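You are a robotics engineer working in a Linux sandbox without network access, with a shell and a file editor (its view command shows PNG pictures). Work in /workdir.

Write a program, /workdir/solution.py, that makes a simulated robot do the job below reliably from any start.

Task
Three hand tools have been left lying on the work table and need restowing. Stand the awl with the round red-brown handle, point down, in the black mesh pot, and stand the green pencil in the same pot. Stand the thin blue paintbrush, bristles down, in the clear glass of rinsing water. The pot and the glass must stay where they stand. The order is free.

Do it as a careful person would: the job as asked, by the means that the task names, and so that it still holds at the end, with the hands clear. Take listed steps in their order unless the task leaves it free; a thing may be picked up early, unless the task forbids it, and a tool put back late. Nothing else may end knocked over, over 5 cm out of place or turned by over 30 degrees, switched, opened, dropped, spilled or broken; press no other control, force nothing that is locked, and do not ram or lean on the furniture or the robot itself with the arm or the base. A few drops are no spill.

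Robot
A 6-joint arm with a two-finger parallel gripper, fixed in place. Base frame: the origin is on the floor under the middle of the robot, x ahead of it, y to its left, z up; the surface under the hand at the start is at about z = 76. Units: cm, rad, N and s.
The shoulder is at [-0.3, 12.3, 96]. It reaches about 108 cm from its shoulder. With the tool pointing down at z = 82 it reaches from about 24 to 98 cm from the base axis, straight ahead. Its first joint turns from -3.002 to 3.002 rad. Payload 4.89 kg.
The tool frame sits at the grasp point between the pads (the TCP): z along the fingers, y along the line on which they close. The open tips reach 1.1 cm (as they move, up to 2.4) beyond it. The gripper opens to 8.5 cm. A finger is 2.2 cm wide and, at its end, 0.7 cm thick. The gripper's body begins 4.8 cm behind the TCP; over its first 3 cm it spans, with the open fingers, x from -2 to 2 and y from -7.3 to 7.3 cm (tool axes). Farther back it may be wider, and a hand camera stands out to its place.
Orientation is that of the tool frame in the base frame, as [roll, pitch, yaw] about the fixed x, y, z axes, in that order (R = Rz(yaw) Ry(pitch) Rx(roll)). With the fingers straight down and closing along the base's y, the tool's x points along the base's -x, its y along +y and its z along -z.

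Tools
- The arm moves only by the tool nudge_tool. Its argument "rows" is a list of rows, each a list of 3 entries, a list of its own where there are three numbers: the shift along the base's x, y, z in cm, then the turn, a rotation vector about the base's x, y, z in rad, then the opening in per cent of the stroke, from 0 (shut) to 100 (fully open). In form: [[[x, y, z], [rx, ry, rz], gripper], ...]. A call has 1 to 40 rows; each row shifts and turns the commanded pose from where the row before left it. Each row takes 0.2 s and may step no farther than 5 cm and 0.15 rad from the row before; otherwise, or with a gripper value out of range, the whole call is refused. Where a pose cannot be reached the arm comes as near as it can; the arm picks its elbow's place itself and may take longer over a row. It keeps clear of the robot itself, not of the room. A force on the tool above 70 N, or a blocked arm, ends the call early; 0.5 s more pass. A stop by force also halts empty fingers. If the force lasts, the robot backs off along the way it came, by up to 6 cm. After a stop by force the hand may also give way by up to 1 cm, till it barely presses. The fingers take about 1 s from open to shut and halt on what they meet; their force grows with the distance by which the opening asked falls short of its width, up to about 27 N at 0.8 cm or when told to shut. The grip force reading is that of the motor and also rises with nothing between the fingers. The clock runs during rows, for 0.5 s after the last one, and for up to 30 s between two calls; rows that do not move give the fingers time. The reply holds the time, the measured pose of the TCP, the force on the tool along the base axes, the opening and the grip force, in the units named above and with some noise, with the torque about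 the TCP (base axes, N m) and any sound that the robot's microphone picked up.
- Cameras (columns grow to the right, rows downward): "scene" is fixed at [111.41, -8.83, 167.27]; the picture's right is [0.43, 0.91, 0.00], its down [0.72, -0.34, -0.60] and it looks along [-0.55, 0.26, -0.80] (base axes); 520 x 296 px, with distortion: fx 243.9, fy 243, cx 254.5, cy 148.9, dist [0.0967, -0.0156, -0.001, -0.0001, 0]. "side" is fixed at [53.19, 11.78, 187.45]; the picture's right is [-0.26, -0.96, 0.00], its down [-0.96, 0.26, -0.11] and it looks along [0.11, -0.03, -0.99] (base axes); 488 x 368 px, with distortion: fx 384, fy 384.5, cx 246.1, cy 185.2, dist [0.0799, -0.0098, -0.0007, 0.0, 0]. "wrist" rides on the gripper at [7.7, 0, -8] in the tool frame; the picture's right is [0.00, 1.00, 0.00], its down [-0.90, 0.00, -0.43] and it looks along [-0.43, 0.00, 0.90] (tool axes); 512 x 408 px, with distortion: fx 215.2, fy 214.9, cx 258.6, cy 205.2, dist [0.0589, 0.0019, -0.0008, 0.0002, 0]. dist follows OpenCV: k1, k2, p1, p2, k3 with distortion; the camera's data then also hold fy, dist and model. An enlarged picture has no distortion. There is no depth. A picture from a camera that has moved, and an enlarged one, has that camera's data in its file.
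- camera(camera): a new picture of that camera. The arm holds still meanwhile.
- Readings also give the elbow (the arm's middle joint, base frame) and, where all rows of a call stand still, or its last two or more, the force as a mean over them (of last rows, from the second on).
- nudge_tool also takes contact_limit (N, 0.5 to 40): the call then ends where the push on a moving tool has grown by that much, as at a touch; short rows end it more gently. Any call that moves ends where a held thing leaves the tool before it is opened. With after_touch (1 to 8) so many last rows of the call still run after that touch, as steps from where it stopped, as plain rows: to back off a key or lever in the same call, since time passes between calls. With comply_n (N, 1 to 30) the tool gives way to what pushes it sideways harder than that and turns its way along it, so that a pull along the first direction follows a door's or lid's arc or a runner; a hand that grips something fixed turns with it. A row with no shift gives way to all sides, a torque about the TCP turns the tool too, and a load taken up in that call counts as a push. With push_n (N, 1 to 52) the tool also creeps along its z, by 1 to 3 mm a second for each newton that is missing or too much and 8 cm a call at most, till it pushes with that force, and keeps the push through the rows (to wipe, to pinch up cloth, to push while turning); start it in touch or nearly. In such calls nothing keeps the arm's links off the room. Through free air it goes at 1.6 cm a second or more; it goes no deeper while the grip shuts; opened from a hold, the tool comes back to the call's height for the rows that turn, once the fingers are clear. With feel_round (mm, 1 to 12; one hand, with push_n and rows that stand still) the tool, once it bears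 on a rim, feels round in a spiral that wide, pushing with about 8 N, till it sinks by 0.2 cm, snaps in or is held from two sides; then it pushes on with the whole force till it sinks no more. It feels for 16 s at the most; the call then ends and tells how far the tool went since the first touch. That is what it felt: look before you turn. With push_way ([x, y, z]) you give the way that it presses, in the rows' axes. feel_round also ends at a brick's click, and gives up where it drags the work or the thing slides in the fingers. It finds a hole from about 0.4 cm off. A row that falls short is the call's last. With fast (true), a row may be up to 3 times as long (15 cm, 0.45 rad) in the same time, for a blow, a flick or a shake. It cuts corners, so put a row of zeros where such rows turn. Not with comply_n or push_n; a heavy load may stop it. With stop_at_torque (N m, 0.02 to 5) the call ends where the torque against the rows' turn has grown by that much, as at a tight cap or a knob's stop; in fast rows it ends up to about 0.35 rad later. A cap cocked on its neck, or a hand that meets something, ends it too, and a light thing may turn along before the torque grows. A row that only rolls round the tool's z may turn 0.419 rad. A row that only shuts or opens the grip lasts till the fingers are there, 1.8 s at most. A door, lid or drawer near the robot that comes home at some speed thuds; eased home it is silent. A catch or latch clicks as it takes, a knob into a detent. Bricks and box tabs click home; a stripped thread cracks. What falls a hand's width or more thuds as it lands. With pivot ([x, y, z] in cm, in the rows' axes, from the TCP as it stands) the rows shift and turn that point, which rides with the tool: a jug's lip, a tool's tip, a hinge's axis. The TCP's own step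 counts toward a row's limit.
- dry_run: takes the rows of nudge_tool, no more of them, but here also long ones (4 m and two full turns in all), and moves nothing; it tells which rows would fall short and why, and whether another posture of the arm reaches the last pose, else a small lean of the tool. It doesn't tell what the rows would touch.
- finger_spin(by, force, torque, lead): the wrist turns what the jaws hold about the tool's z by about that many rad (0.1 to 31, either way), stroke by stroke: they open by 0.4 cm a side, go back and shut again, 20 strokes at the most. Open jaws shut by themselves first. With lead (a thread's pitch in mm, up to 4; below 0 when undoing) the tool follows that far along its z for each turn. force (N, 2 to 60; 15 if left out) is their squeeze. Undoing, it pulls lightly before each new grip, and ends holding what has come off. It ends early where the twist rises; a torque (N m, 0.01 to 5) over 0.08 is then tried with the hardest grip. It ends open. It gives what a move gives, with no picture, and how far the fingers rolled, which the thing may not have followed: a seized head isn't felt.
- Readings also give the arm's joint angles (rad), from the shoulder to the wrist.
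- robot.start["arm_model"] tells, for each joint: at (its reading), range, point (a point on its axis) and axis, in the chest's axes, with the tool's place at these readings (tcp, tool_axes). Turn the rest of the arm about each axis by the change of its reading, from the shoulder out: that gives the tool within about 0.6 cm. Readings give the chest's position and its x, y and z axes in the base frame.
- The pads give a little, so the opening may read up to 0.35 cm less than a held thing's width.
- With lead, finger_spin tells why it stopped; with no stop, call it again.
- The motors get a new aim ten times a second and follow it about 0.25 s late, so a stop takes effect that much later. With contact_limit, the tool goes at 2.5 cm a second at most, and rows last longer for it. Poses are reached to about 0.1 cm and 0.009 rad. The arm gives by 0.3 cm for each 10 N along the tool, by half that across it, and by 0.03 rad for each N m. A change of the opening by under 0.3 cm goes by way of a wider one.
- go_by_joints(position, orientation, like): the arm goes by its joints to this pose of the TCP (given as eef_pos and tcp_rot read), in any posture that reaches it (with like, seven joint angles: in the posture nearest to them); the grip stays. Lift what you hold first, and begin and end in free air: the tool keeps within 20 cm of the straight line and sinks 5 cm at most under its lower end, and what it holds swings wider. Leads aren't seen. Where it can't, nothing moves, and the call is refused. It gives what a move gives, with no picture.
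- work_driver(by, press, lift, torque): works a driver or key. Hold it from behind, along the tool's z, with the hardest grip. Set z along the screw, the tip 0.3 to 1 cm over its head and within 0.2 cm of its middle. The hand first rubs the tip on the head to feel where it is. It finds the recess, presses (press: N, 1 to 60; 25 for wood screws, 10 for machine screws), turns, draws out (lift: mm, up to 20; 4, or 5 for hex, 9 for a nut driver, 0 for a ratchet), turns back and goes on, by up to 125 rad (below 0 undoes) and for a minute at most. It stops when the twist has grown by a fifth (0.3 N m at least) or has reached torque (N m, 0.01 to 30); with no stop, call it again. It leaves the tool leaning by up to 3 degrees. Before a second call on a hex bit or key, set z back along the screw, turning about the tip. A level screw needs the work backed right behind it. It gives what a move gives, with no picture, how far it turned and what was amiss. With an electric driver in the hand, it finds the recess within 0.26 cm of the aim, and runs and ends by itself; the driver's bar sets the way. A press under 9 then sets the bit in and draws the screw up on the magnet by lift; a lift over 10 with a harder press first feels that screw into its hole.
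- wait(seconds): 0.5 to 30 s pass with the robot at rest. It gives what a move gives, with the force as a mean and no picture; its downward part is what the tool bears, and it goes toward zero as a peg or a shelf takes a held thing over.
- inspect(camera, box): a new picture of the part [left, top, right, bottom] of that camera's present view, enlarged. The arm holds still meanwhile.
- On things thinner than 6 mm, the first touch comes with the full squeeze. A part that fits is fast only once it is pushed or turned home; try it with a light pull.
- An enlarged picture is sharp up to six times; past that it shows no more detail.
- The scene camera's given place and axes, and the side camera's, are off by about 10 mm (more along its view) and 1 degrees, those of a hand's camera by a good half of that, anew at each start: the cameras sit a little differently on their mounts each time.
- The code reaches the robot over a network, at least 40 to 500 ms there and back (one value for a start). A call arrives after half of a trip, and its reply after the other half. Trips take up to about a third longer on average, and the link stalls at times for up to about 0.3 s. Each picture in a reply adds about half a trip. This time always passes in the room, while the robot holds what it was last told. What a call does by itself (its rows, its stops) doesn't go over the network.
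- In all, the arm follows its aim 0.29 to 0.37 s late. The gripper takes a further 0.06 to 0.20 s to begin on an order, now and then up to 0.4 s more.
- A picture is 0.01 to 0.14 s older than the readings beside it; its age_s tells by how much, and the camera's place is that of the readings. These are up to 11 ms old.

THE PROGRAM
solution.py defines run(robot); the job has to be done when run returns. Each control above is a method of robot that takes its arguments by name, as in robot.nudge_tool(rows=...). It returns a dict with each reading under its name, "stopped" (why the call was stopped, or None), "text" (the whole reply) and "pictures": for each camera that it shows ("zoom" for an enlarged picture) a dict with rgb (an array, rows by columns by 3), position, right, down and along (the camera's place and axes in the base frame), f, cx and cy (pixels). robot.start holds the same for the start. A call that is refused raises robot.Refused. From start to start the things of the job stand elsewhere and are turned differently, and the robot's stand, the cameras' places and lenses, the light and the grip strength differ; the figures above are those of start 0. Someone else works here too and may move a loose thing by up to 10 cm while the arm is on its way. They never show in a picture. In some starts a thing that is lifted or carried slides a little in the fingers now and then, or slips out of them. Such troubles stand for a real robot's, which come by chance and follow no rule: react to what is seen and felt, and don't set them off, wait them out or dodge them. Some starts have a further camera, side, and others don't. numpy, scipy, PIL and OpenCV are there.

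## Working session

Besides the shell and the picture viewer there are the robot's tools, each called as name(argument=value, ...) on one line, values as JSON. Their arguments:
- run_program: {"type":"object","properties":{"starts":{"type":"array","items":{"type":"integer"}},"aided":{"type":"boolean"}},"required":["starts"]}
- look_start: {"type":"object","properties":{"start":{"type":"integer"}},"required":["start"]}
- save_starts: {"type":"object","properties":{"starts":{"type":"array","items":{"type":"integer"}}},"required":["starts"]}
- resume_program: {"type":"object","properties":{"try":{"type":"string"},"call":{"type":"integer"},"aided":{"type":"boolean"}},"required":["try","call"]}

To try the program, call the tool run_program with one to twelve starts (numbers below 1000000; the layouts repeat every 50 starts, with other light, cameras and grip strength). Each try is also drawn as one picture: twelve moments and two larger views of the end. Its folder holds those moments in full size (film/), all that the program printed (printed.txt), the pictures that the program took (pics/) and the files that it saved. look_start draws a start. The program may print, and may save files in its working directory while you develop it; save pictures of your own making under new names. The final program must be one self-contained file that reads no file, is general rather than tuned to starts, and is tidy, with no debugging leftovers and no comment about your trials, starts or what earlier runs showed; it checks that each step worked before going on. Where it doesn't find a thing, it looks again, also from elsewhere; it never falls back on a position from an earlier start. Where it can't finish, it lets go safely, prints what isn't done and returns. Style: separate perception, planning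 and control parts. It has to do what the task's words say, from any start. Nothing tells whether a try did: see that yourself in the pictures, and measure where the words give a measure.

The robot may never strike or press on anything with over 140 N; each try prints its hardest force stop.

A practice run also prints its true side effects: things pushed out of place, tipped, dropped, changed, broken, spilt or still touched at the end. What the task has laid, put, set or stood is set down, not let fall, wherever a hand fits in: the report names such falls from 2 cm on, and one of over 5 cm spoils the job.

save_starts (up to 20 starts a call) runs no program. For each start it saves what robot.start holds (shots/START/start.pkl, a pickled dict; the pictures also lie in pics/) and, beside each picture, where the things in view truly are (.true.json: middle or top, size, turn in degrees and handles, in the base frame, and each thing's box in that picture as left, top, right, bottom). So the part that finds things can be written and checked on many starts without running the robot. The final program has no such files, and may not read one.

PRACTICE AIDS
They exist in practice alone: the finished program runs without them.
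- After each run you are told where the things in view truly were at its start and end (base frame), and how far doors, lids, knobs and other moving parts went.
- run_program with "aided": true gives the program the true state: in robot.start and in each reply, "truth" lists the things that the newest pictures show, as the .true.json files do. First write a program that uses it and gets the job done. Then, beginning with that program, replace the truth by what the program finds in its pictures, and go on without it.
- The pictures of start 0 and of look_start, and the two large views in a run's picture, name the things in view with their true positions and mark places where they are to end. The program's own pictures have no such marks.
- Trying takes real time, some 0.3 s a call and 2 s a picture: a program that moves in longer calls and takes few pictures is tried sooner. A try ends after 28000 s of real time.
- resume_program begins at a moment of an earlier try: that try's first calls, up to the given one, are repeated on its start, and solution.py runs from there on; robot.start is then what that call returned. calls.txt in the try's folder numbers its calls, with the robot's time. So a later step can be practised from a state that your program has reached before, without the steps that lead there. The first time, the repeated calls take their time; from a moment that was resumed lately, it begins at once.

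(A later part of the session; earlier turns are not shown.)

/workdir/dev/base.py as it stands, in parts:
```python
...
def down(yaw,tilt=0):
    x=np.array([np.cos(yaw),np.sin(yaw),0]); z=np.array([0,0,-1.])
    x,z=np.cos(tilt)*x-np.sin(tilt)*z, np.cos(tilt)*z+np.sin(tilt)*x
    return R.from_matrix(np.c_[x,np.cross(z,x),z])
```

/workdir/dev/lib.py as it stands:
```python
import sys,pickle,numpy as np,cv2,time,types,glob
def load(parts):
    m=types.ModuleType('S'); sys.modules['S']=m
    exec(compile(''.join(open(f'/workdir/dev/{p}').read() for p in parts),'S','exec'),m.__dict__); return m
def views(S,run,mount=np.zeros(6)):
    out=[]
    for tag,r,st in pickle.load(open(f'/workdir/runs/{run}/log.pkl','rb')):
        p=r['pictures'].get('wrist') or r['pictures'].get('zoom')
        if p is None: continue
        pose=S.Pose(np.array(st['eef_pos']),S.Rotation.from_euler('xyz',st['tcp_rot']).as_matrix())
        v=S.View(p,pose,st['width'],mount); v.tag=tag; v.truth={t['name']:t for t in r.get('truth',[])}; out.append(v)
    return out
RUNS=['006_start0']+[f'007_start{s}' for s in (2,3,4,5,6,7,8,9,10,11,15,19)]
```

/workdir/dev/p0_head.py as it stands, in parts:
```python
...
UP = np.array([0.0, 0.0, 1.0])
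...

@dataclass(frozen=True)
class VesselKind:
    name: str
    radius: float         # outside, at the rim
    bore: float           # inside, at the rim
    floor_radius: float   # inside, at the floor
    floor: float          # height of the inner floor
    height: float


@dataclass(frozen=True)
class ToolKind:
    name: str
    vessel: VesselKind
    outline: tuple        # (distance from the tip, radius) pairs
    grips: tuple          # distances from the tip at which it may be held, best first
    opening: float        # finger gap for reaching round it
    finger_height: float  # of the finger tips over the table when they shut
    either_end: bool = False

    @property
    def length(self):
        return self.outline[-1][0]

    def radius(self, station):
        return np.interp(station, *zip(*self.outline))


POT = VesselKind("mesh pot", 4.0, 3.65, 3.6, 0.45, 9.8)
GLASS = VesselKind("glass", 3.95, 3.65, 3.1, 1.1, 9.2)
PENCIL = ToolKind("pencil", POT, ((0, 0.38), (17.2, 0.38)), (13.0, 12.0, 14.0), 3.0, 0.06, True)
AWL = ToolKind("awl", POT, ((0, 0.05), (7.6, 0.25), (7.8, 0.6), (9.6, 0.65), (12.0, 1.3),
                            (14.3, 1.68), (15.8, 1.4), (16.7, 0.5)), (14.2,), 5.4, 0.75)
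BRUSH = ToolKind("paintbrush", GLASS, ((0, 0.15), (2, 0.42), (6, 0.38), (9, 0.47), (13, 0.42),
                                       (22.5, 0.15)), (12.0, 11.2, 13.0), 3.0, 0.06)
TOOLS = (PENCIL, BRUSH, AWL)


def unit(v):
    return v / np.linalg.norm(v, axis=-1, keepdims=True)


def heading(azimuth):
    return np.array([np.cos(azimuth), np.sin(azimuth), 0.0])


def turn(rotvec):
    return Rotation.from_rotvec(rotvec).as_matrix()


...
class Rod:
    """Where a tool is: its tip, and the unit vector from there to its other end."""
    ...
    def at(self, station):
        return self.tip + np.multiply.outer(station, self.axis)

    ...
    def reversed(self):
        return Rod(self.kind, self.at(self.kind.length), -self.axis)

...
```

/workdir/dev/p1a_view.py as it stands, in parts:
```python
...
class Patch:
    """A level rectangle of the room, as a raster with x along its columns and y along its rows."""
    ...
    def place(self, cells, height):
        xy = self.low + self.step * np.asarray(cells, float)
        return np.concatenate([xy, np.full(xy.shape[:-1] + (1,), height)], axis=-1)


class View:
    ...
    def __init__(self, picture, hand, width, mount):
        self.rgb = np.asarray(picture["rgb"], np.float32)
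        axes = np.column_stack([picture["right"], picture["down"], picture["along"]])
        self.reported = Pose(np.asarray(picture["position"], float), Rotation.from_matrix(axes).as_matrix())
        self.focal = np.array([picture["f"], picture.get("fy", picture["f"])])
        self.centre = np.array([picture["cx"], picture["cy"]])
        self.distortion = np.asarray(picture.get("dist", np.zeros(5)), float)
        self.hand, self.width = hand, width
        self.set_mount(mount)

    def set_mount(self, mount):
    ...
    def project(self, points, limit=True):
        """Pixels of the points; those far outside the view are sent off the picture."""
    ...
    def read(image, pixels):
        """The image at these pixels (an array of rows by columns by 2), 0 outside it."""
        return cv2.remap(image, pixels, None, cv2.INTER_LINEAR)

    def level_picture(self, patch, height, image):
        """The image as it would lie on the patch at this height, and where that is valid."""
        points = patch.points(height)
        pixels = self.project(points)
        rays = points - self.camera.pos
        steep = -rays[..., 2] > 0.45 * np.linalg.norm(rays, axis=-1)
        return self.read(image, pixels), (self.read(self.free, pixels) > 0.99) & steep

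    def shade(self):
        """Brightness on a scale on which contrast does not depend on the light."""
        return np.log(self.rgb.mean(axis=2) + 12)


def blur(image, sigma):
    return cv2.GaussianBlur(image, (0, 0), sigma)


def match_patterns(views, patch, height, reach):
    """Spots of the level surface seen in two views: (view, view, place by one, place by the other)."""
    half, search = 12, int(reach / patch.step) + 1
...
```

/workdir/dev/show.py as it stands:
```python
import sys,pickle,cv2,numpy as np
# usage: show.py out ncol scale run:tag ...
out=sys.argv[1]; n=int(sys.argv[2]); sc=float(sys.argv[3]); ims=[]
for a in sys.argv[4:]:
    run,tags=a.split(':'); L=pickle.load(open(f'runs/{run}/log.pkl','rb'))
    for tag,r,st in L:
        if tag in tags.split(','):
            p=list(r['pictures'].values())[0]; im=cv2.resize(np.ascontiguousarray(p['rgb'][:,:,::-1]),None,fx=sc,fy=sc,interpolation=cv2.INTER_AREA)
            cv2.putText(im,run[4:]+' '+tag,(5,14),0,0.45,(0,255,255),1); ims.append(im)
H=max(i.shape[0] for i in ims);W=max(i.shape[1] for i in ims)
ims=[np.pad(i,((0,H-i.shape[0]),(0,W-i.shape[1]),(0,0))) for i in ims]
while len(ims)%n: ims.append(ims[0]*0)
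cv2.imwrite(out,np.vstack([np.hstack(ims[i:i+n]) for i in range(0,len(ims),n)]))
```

View /workdir/dev/m1.png

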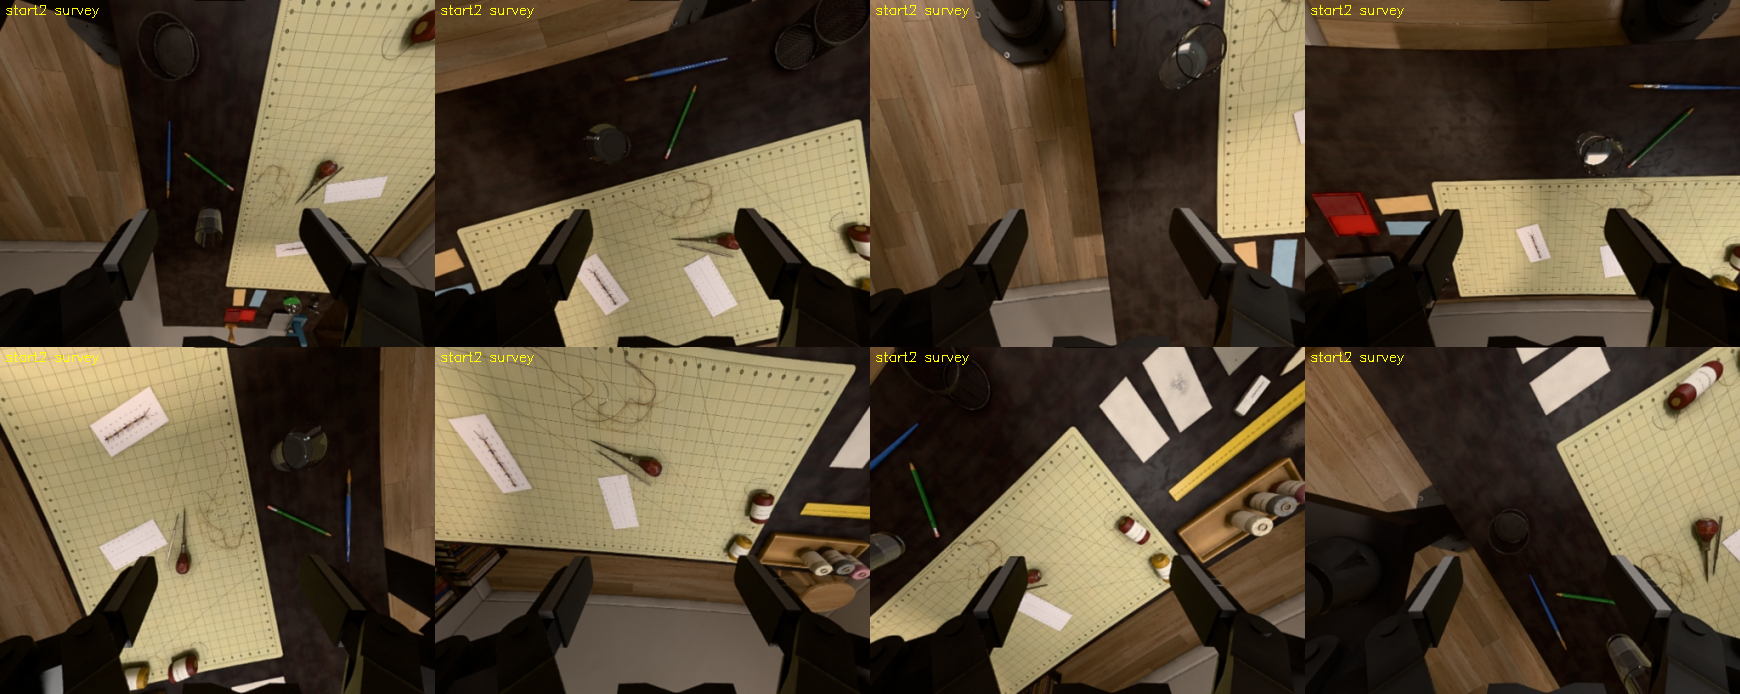

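View /workdir/dev/m2.png

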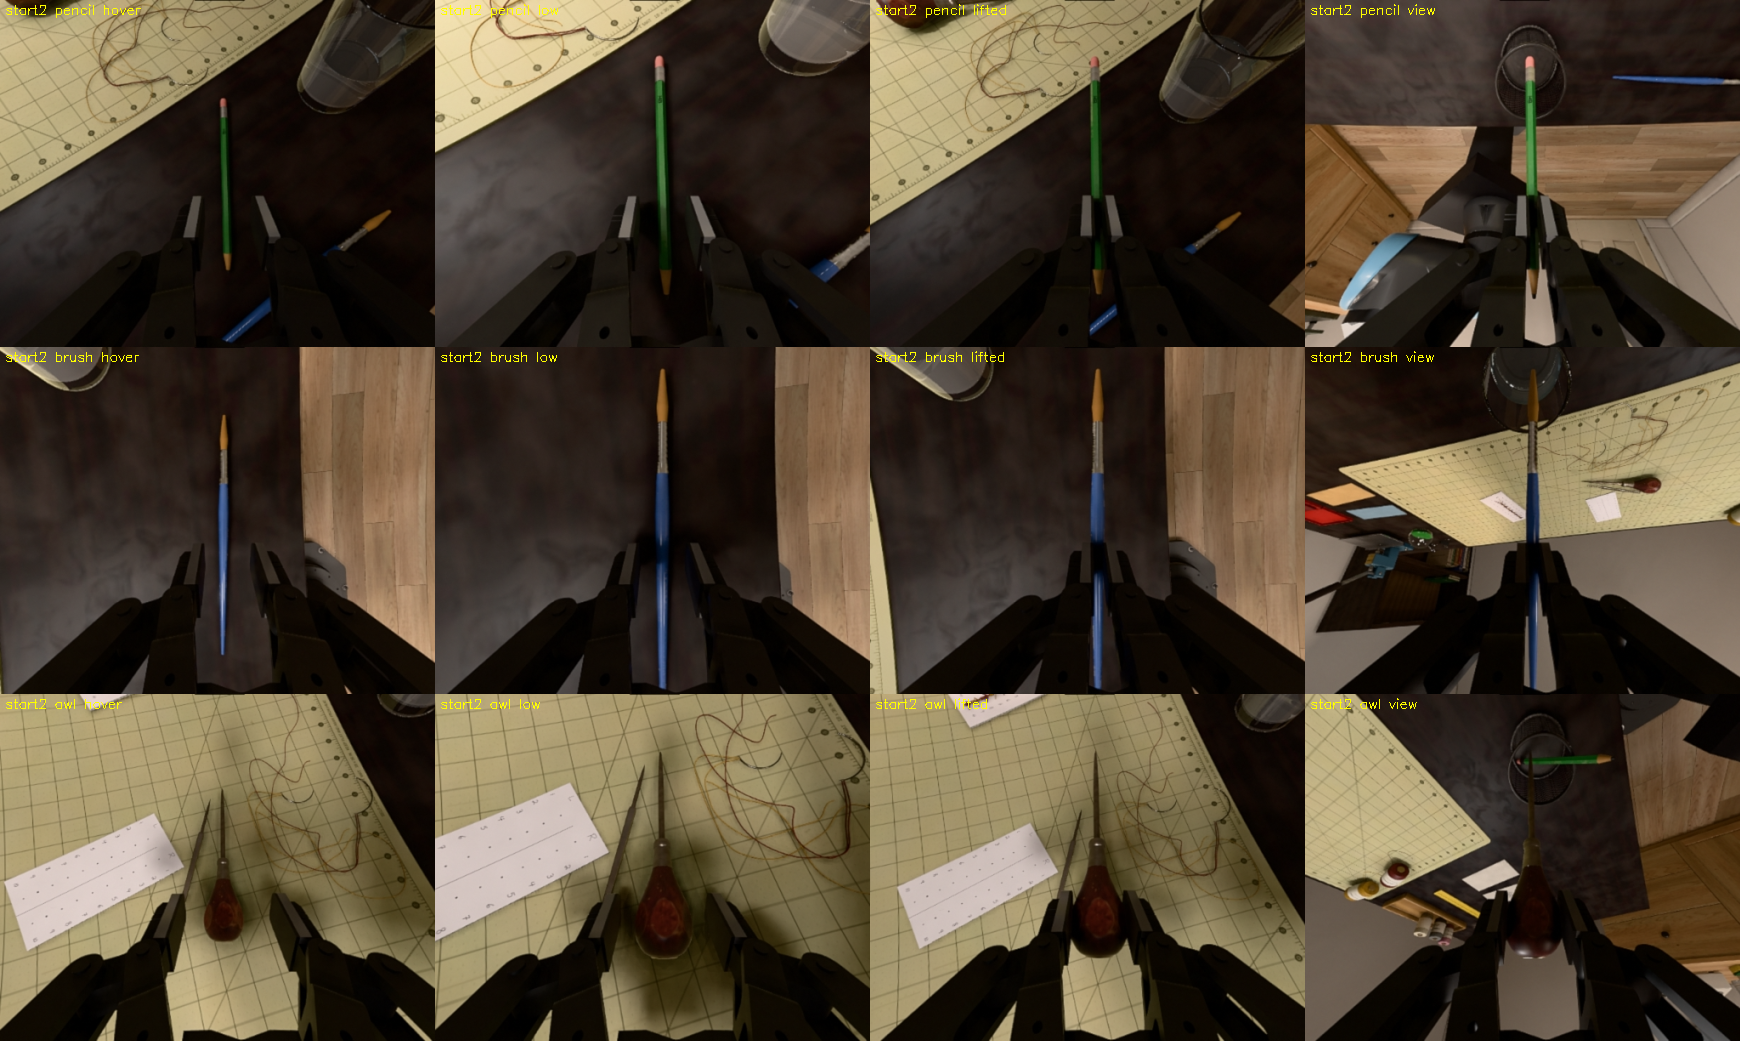

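```bash
cd /workdir/dev; cat > strips.py <<'EOF'
from lib import *
S=load(['p0_head.py','p1a_view.py'])
M=pickle.load(open('mounts.pkl','rb'))
NAMES={'pencil':S.PENCIL,'awl':S.AWL,'art brush':S.BRUSH}
def true_rod(t):
    k=NAMES[t['name']]; y=np.radians(t['yaw']); p=np.radians(6 if k is S.AWL else 0)
    d=np.cos(p)*S.heading(y)-np.sin(p)*S.UP
    return S.Rod(k,np.array(t['centre'])+d*k.length/2,-d)
cols=[]
for nm,w in (('pencil',1.0),('art brush',1.0),('awl',2.2)):
    rows=[]
    for run in RUNS:
        V=views(S,run,M[run][0])
        vs=[v for v in V if v.tag==nm.split()[-1]+' hover'][-1:]
        for v in vs:
            rod=true_rod(v.truth[nm])
            st=np.arange(-1,23.5,0.04); of=np.arange(-w,w,0.04 if w<2 else 0.06)
            P=rod.at(st); side=S.unit(np.cross(rod.axis,P-v.camera.pos))
            pts=P[None]+of[:,None,None]*side[None]
            im=v.read(v.rgb,v.project(pts)); rows.append(np.pad(im,((0,2),(0,4),(0,0))))
    cols.append(np.vstack(rows))
H=max(c.shape[0] for c in cols)
im=np.hstack([np.pad(c,((0,H-c.shape[0]),(0,0),(0,0))) for c in cols])
cv2.imwrite('m1.png',(255*(im/255)**0.7).astype(np.uint8)[:,:,::-1])
EOF
python strips.py
```

```text
(no output)
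```

View /workdir/dev/m1.png

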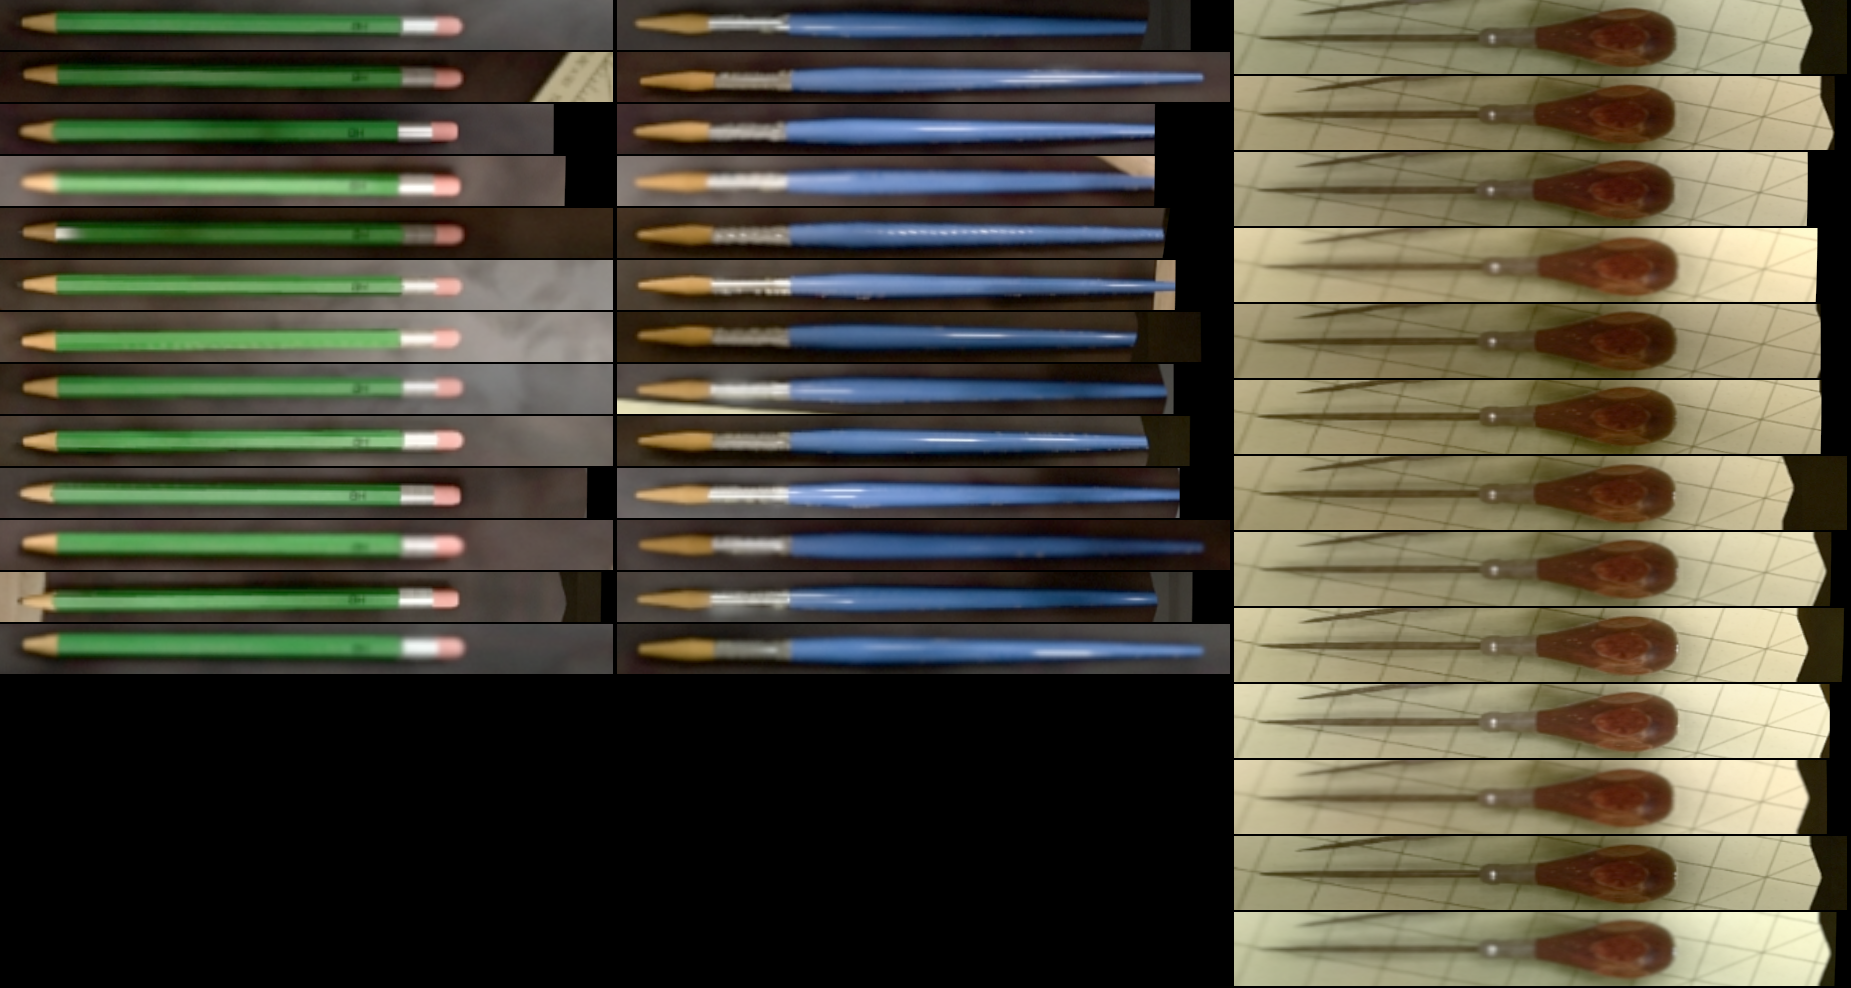

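```bash
cd /workdir/dev; cat > colstat.py <<'EOF'
from lib import *
S=load(['p0_head.py','p1a_view.py'])
M=pickle.load(open('mounts.pkl','rb'))
NAMES={'pencil':S.PENCIL,'awl':S.AWL,'art brush':S.BRUSH}
def true_rod(t):
    k=NAMES[t['name']]; y=np.radians(t['yaw']); p=np.radians(6 if k is S.AWL else 0)
    d=np.cos(p)*S.heading(y)-np.sin(p)*S.UP
    return S.Rod(k,np.array(t['centre'])+d*k.length/2,-d)
rng={'pencil':(2,14),'art brush':(7,18),'awl':(12,16)}
import collections
D=collections.defaultdict(list)
for run in RUNS:
    V=views(S,run,M[run][0])
    for v in V:
        for nm in NAMES:
            if nm in v.truth and v.truth[nm]['centre'][2]<77.5:
                rod=true_rod(v.truth[nm]); P=rod.at(np.linspace(*rng[nm],30))[None]
                px=v.project(P); ok=v.read(v.free,px)[0]>0.99
                if ok.sum()<15 or np.linalg.norm(rod.middle-v.camera.pos)>60: continue
                D[nm].append((run,np.median(v.read(v.rgb,px)[0][ok],axis=0)))
        if v.tag=='survey':
            pt=S.Patch(np.array([50,-10.]),np.array([70,20.]),0.5)
            im,ok=v.level_picture(pt,76,v.rgb)
            c=im[ok&(im.mean(2)<70)]
            if len(c)>100: D['cloth']+= [(run,x) for x in c[np.random.choice(len(c),60)]]
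for nm in D:
    C=np.array([c for r,c in D[nm]]); L=np.log(C+6)
    print(nm,len(C))
    for name,f in (('bright',C.max(1)),('R/G',L[:,0]-L[:,1]),('B/G',L[:,2]-L[:,1]),('R/B',L[:,0]-L[:,2]),('G/max',L[:,1]-np.maximum(L[:,0],L[:,2]))):
        print('   ',name,np.percentile(f,[0.5,3,10,50,90,97,99.5]).round(2))
EOF
python colstat.py
```

```text
pencil 120
    bright [ 46.69  56.06  69.61  96.53 153.06 186.13 237.62]
    R/G [-1.1  -1.03 -0.86 -0.66 -0.46 -0.35 -0.14]
    B/G [-1.31 -1.16 -1.05 -0.75 -0.55 -0.46 -0.23]
    R/B [-0.08 -0.06 -0.01  0.11  0.27  0.36  0.47]
    G/max [0.14 0.35 0.46 0.66 0.86 1.01 1.07]
awl 105
    bright [ 36.88  39.53  51.08  75.32 105.08 113.11 123.72]
    R/G [0.46 0.48 0.56 0.76 0.94 1.06 1.09]
    B/G [-0.98 -0.94 -0.8  -0.53 -0.34 -0.24 -0.22]
    R/B [0.74 0.82 0.91 1.31 1.71 1.76 1.89]
    G/max [-1.09 -1.06 -0.94 -0.76 -0.56 -0.48 -0.46]
art brush 152
    bright [ 75.18  84.24  98.25 123.67 166.96 200.07 234.12]
    R/G [-0.77 -0.61 -0.5  -0.34 -0.21 -0.18 -0.15]
    B/G [-0.1   0.29  0.32  0.41  0.49  0.52  0.56]
    R/B [-1.21 -1.1  -0.99 -0.76 -0.53 -0.47 -0.26]
    G/max [-0.56 -0.52 -0.49 -0.41 -0.32 -0.29  0.05]
cloth 5700
    bright [ 9.03 15.02 20.31 33.91 55.72 70.94 92.11]
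    R/G [-0.78 -0.05  0.08  0.25  0.44  0.52  0.63]
    B/G [-1.15 -0.67 -0.49 -0.2  -0.05 -0.01  0.48]
    R/B [-0.76  0.05  0.15  0.46  0.85  1.    1.17]
    G/max [-0.64 -0.53 -0.44 -0.26 -0.09 -0.    0.75]
```

```bash
cd /workdir; python dev/show.py dev/m1.png 6 0.6 "007_start2:pencil down,pencil after,brush down,brush after,awl down,awl after" "007_start3:pencil down,pencil after,brush down,brush after,awl down,awl after" "007_start6:pencil down,pencil after,brush down,brush after,awl down,awl after" "007_start10:pencil down,pencil after,brush down,brush after,awl down,awl after"; python - <<'EOF'
import pickle,numpy as np
for s in (2,3,4,6,8,19):
    L=pickle.load(open(f'runs/007_start{s}/log.pkl','rb'))
    T={}
    for tag,r,st in L[:8]:
        for t in r['truth']: T[t['name']]=t
    print([(n,T[n]['centre'],T[n]['tilt']) for n in ('pencil','art brush','awl')])
import cv2; print(cv2.__version__, cv2.remap(np.zeros((10,10,5),np.float32),np.zeros((3,3,2),np.float32),None,cv2.INTER_LINEAR).shape)
EOF
```

```text
[('pencil', [62.6, 5.3, 76.4], 0), ('art brush', [53.5, -1.3, 76.5], 0), ('awl', [83.8, 24.5, 77.1], 6)]
[('pencil', [54.0, 13.5, 76.4], 0), ('art brush', [50.6, -2.8, 76.5], 0), ('awl', [87.3, 21.0, 77.1], 6)]
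[('pencil', [51.8, 7.5, 76.4], 0), ('art brush', [61.9, -7.3, 76.5], 0), ('awl', [90.9, 24.5, 77.1], 6)]
[('pencil', [53.7, -1.5, 76.4], 0), ('art brush', [67.7, -13.2, 76.5], 0), ('awl', [87.3, 21.0, 77.1], 6)]
[('pencil', [52.0, 15.4, 76.4], 0), ('art brush', [74.5, 12.8, 76.5], 0), ('awl', [90.9, 24.5, 77.1], 6)]
[('pencil', [60.7, -3.1, 76.4], 0), ('art brush', [70.1, 11.0, 76.5], 0), ('awl', [87.3, 28.1, 77.1], 6)]
4.12.0 (3, 3, 5)
```

View /workdir/dev/m1.png

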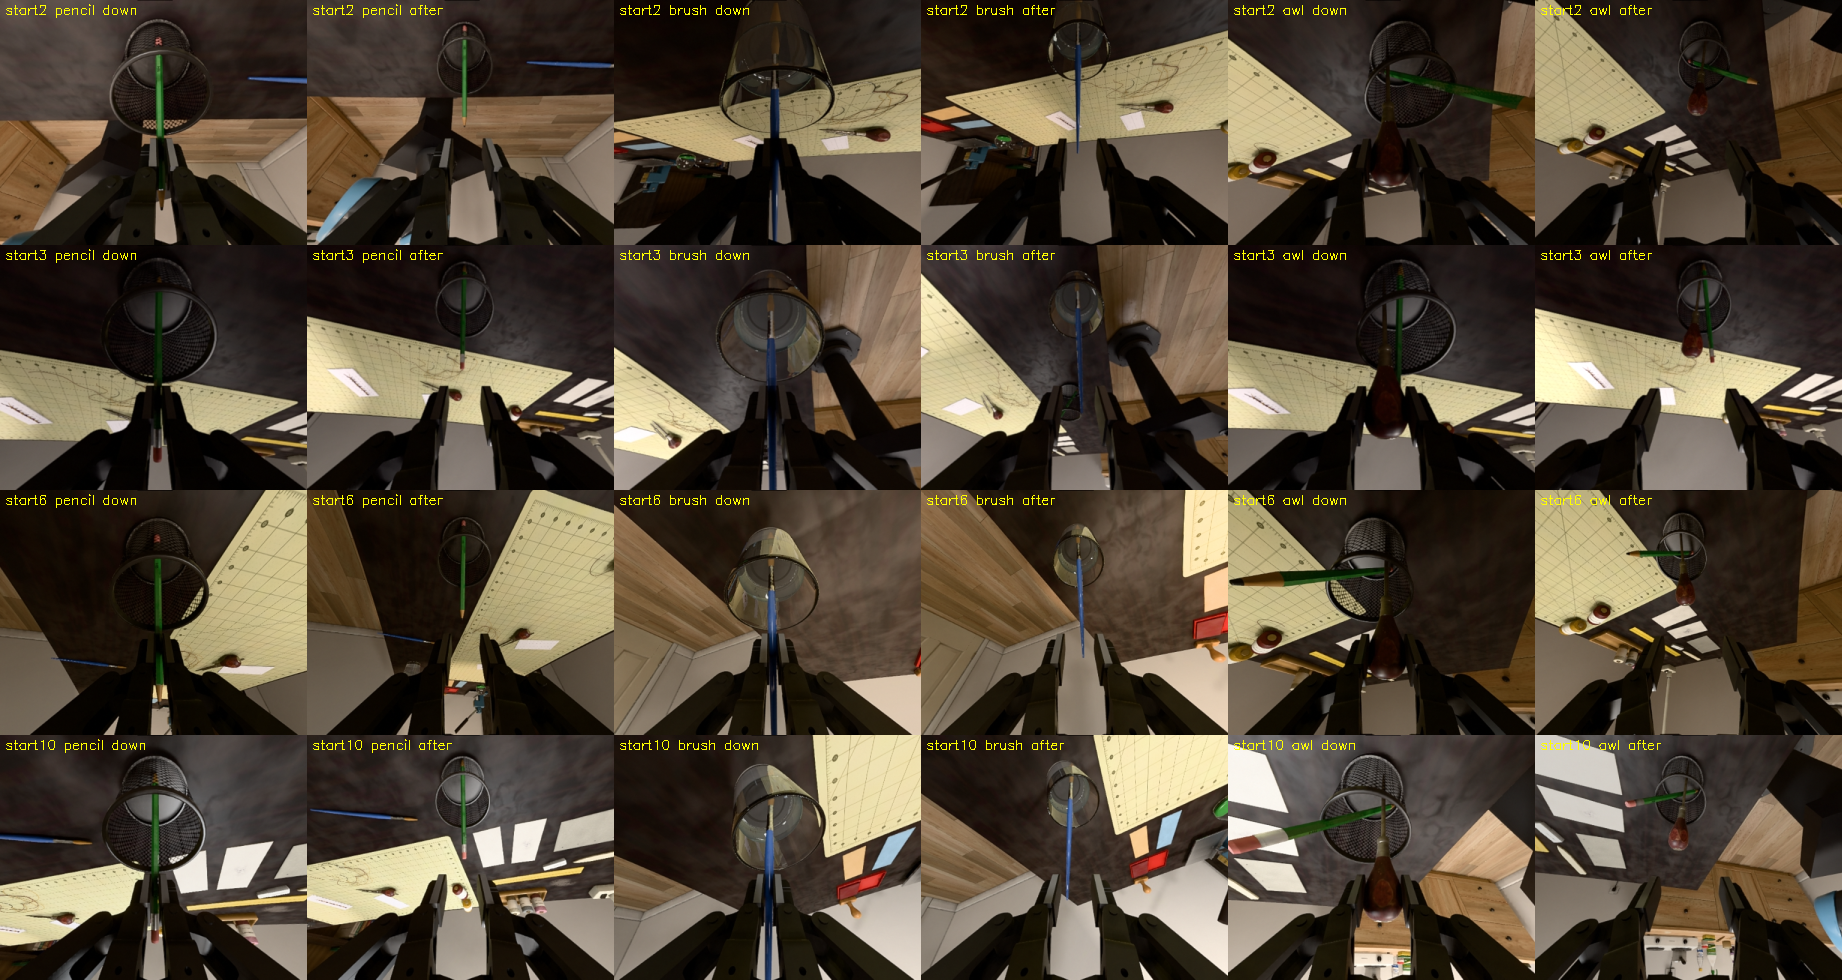

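```bash
cd /workdir/dev; python - <<'EOF'
s=open('p0_head.py').read()
a=s.index('@dataclass(frozen=True)\nclass ToolKind'); b=s.index('def unit(v)')
s=s[:a]+'''@dataclass(frozen=True)
class Paint:
    channel: int          # the colour that outweighs the other two
    excess: tuple         # by how much (log ratio) where it begins to count, and where it counts fully
    span: tuple           # stations between which the tool has it


@dataclass(frozen=True)
class ToolKind:
    """A station is a distance from the tip, the end that goes down."""
    name: str
    vessel: VesselKind
    paint: Paint
    outline: tuple        # (station, radius) pairs
    rest: tuple           # heights of the two ends of its axis when it lies
    grips: tuple          # stations at which it may be held, best first
    opening: float        # finger gap for reaching round it
    finger_height: float  # of the finger tips over the table when they shut
    either_end: bool = False

    @property
    def length(self):
        return self.outline[-1][0]

    def radius(self, station):
        return np.interp(station, *zip(*self.outline))


POT = VesselKind("mesh pot", 4.0, 3.65, 3.6, 0.45, 9.8)
GLASS = VesselKind("glass", 3.95, 3.65, 3.1, 1.1, 9.2)
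PENCIL = ToolKind(
    "pencil", POT, Paint(1, (0.05, 0.4), (1.7, 15.5)), ((0, 0.38), (17.2, 0.38)),
    rest=(0.37, 0.37), grips=(13.0, 12.0, 14.0), opening=3.0, finger_height=0.06, either_end=True)
BRUSH = ToolKind(
    "paintbrush", GLASS, Paint(2, (0.02, 0.28), (5.9, 22.5)),
    ((0, 0.15), (2, 0.42), (6, 0.38), (9, 0.47), (13, 0.42), (22.5, 0.17)),
    rest=(0.47, 0.47), grips=(12.0, 11.2, 13.0), opening=3.0, finger_height=0.06)
AWL = ToolKind(
    "awl", POT, Paint(0, (0.25, 0.65), (11.0, 16.7)),
    ((0, 0.05), (2, 0.17), (8.7, 0.22), (8.9, 0.55), (10.9, 0.65), (12.5, 1.2), (14.6, 1.7),
     (16.0, 1.4), (16.7, 0.6)),
    rest=(0.2, 2.0), grips=(14.2,), opening=5.4, finger_height=0.75)
TOOLS = (PENCIL, BRUSH, AWL)


'''+s[b:]
s=s.replace('''def turn(rotvec):''','''def ramp(value, low, high):
    return np.clip((value - low) / (high - low), 0, 1)


def turn(rotvec):''')
open('p0_head.py','w').write(s)
s=open('p1a_view.py').read()
s=s.replace('''        self.hand, self.width = hand, width
''','''        self.hand, self.width = hand, width
        self.tone = np.log(self.rgb + 5)
''')
s=s.replace('''        return np.log(self.rgb.mean(axis=2) + 12)
''','''        return np.log(self.rgb.mean(axis=2) + 12)

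    def painted(self, paint):
        """From 0 to 1, how much each pixel has this colour."""
        if paint not in self._painted:
            excess = self.tone[..., paint.channel] - np.delete(self.tone, paint.channel, axis=2).max(axis=2)
            self._painted[paint] = ramp(blur(excess, 0.6), *paint.excess)
        return self._painted[paint]
''')
s=s.replace("        self.tone = np.log(self.rgb + 5)\n","        self.tone, self._painted = np.log(self.rgb + 5), {}\n")
open('p1a_view.py','w').write(s)
EOF
cat > p1c_tools.py <<'EOF'
# ======================================================================================
# Perception: the tools
# ======================================================================================

@dataclass
class Sighting:
    rod: Rod
    evidence: float   # length that looks like the tool less length that does not, over all views
    seen: float       # length in view, over all views

    @property
    def score(self):
        return self.evidence / (self.seen + 0.25 * self.rod.kind.length)


def likeness(views, kind, tips, axes):
    """Evidence and length in view for each of many placings of a tool.

    Its painted part must have the colour that its surroundings lack; the rest must be a ridge.
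    """
    spacing = 0.3
    stations = np.arange(spacing / 2, kind.length, spacing)
    painted = ramp(np.minimum(stations - kind.paint.span[0], kind.paint.span[1] - stations), -spacing / 2, spacing / 2)
    radius = kind.radius(stations)
    points = tips[:, None] + stations[:, None] * axes[:, None]
    evidence, seen = np.zeros(len(tips)), np.zeros(len(tips))
    for view in views:
        rays = points - view.camera.pos
        middle = view.project(points)
        if not view.read(view.free, middle).any():
            continue
        across = 10 * (view.project(points + 0.1 * unit(np.cross(axes[:, None], rays))) - middle)
        flank = radius + 0.12 + 1.2 * np.linalg.norm(rays, axis=2) / view.focal[0]
        left, inner_left, inner_right, right = (
            (middle + offset[..., None] * across).astype(np.float32)
            for offset in (-flank, -0.65 * radius, 0.65 * radius, flank))
        paint = view.painted(kind.paint)
        on = sum(view.read(paint, pixels) for pixels in (inner_left, middle, inner_right)) / 3
        beside = (view.read(paint, left) + view.read(paint, right)) / 2
        tone = view.read(view.tone, middle)
        ridge = np.maximum(((tone - view.read(view.tone, left)) * (tone - view.read(view.tone, right))).mean(axis=2), 0)
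        look = painted * (on - beside - 0.35) + (1 - painted) * (0.6 * ridge / (ridge + 0.03) - 0.25 - 0.35 * (on - beside))
        free = view.read(view.free, middle)
        evidence += spacing * (free * look).sum(axis=1)
        seen += spacing * free.sum(axis=1)
    return evidence, seen


def likeliest(views, rods):
    evidence, seen = likeness(views, rods[0].kind, np.array([rod.tip for rod in rods]),
                              np.array([rod.axis for rod in rods]))
    best = np.argmax(evidence)
    return Sighting(rods[best], evidence[best], seen[best])


def fit_rod(views, rod, station, freedoms, stiffness=0.0):
    """Shift a placing, from coarse to fine, till it is most like the views.

    A freedom is a first step, as the shifts of the tip and of the station, which keeps its distance
    from the tip. Stiffness is the evidence that it costs to go one such step from the given placing.
    """
    ends, freedoms = rod.at(np.array([0.0, station])), np.array(freedoms)
    grid = np.array(list(product((0, -1, 1, -2, 2), repeat=len(freedoms))), float)
    values = np.zeros(len(freedoms))
    for scale in (1, 0.5, 0.25, 0.1):
        tried = values + scale * grid
        tips, pivots = (ends + np.tensordot(tried, freedoms, 1)).transpose(1, 0, 2)
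        axes = unit(pivots - tips)
        evidence, seen = likeness(views, rod.kind, pivots - station * axes, axes)
        best = np.argmax(evidence - (stiffness * tried ** 2).sum(axis=1))
        values = tried[best]
    return Sighting(Rod(rod.kind, pivots[best] - station * axes[best], axes[best]), evidence[best], seen[best])


def lying_rod(kind, table, place, azimuth):
    """The tool lying with the middle of its painted part over the place and its tail toward the azimuth."""
    slope = (kind.rest[1] - kind.rest[0]) / kind.length
    axis = np.sqrt(1 - slope ** 2) * heading(azimuth) + slope * UP
    return Rod(kind, np.r_[(place - np.mean(kind.paint.span) * axis)[:2], table + kind.rest[0]], axis)


def painted_spots(views, kind, patch, height, count):
    """Places where a streak of the tool's colour and size stands out at this height."""
    total, cover = 0, 0
    for view in views:
        image, valid = view.level_picture(patch, height, view.painted(kind.paint))
        total, cover = total + image * valid, cover + valid
    paint = (total / (cover + 0.3)).astype(np.float32)
    half = np.ptp(kind.paint.span) / 2
    cells = int((half + 1.5) / patch.step)
    offset = Patch(np.zeros(2), np.full(2, 2 * cells + 0.5), 1).points(0) - (cells, cells, 0)
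    response = np.zeros_like(paint)
    for azimuth in np.linspace(0, np.pi, 24, endpoint=False):
        along, across = (patch.step * offset @ heading(a) for a in (azimuth, azimuth + np.pi / 2))
        outside = np.maximum(np.abs(along) - half, np.abs(across) - kind.radius(np.mean(kind.paint.span)))
        core, border = outside < 0.1, (outside > 0.4) & (outside < 1.2)
        kernel = core / core.sum() - border / border.sum()
        response = np.maximum(response, cv2.filter2D(paint, -1, kernel, borderType=cv2.BORDER_CONSTANT))
    spots = []
    for _ in range(count):
        _, best, _, cell = cv2.minMaxLoc(response)
        if best > 0.06:
            spots.append(patch.place(cell, height))
        cv2.circle(response, cell, int(4 / patch.step), 0, -1)
    return spots


def fit_lying(views, rod):
    along = unit(rod.axis * (1, 1, 0))
    side = np.cross(UP, along)
    return fit_rod(views, rod, np.mean(rod.kind.paint.span),
                   [(0.7 * along, 0.7 * along), (0.25 * side, 0.25 * side), (0.4 * side, 0 * side)])


def find_lying(views, kind, patch, table, count=4):
    """Sightings of the tool lying on the patch, best first."""
    height = lying_rod(kind, table, np.zeros(3), 0).at(np.mean(kind.paint.span))[2]
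    found = []
    for spot in painted_spots(views, kind, patch, height, count):
        first = likeliest(views, [lying_rod(kind, table, spot, a) for a in np.radians(np.arange(0, 360, 2.5))]).rod
        other_way = lying_rod(kind, table, spot, np.arctan2(-first.axis[1], -first.axis[0]))
        found.append(max((fit_lying(views, rod) for rod in (first, other_way)), key=lambda seen: seen.evidence))
    return sorted(found, key=lambda seen: -seen.score)


EOF
cat > tooltest.py <<'EOF'
from lib import *
S=load(['p0_head.py','p1a_view.py','p1b_vessel.py','p1c_tools.py'])
M=pickle.load(open('mounts.pkl','rb'))
NAMES={'pencil':S.PENCIL,'art brush':S.BRUSH,'awl':S.AWL}
def true_rod(t):
    k=NAMES[t['name']]; y=np.radians(t['yaw']); p=np.radians(6 if k is S.AWL else 0)
    d=np.cos(p)*S.heading(y)-np.sin(p)*S.UP
    return S.Rod(k,np.array(t['centre'])+d*k.length/2,-d)
def err(r,t):
    if r.kind.either_end and r.axis@t.axis<0: r=r.reversed()
    d=r.middle-t.middle; side=np.cross(S.UP,t.axis)
    return f"{d@t.axis:5.2f} {d@side:5.2f} {np.degrees(np.arctan2(r.axis@side,r.axis@t.axis)):5.1f}"
if __name__=='__main__':
  for run in RUNS:
    V=views(S,run,M[run][0]); table=M[run][1]-0.27
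    sv=[v for v in V if v.tag=='survey']; line=run[4:].ljust(8); t0=time.time()
    for nm,k in NAMES.items():
        T=[v.truth[nm] for v in sv if nm in v.truth]
        F=S.find_lying(sv,k,S.Patch(np.array([15,-55.]),np.array([120,70.]),0.18),table)
        t=true_rod(T[-1]); rest=[f.score for f in F if np.linalg.norm(f.rod.middle-F[0].rod.middle)>3]
        line+=f"| {F[0].score:.2f} ({max(rest,default=0):5.2f}) {err(F[0].rod,t)}"
    print(line,f'{time.time()-t0:.1f}s')
EOF
python tooltest.py
```

```text
start0  | 0.46 ( 0.15) -0.40 -0.02   0.2| 0.44 ( 0.00)  0.10 -0.04   0.3| 0.24 (-0.01)  0.12  0.19   0.2 11.8s
start2  | 0.49 ( 0.16) -0.44  0.02   0.5| 0.50 ( 0.00)  0.23  0.04  -0.6| 0.32 ( 0.03)  0.03  0.16   0.1 11.4s
start3  | 0.46 ( 0.12) -0.44  0.03  -0.3| 0.42 ( 0.00)  0.17  0.04  -0.5| 0.29 ( 0.03) -0.10  0.13   0.2 11.2s
start4  | 0.47 ( 0.13) -0.52  0.06  -0.2| 0.42 ( 0.00) -0.18 -0.05   0.4| 0.24 (-0.02)  0.25  0.15   0.6 11.0s
start5  | 0.37 ( 0.05) -0.32  0.06   0.2| 0.51 ( 0.00)  0.03 -0.09  -0.6| 0.30 ( 0.02) -0.04  0.06   0.4 10.7s
start6  | 0.50 ( 0.19) -0.47 -0.04   0.2| 0.47 ( 0.00) -0.04  0.01   0.1| 0.32 ( 0.00) -0.05  0.07   0.2 10.4s
start7  | 0.47 ( 0.18) -0.56  0.00  -0.4| 0.48 ( 0.00) -0.07 -0.02   0.4| 0.29 ( 0.03)  0.08  0.07   0.3 10.1s
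start8  | 0.47 ( 0.16) -0.41 -0.16  -0.1| 0.40 ( 0.00)  0.32 -0.05   0.7| 0.25 (-0.04)  0.04  0.08   0.6 11.0s
start9  | 0.44 ( 0.08) -0.44 -0.03  -0.2| 0.45 ( 0.00)  0.08 -0.07   0.4| 0.26 (-0.03)  0.04  0.03   0.2 11.1s
start10 | 0.51 ( 0.13) -0.43  0.02   0.6| 0.48 ( 0.00)  0.01  0.02  -0.2| 0.18 (-0.03)  0.12  0.14   0.4 11.4s
start11 | 0.44 ( 0.12) -0.33  0.01   0.2| 0.36 ( 0.24)  0.10 -0.05   0.2| 0.24 ( 0.02)  0.32  0.16   0.9 11.1s
start15 | 0.46 ( 0.15) -0.39  0.06  -0.4| 0.51 ( 0.00)  0.04 -0.02  -0.1| 0.28 ( 0.04)  0.18  0.15   0.6 11.2s
start19 | 0.30 ( 0.03) -0.33 -0.10   0.6| 0.17 ( 0.10)  0.23 -0.28   0.3| 0.18 (-0.05)  0.35 -0.00   0.6 11.6s
```

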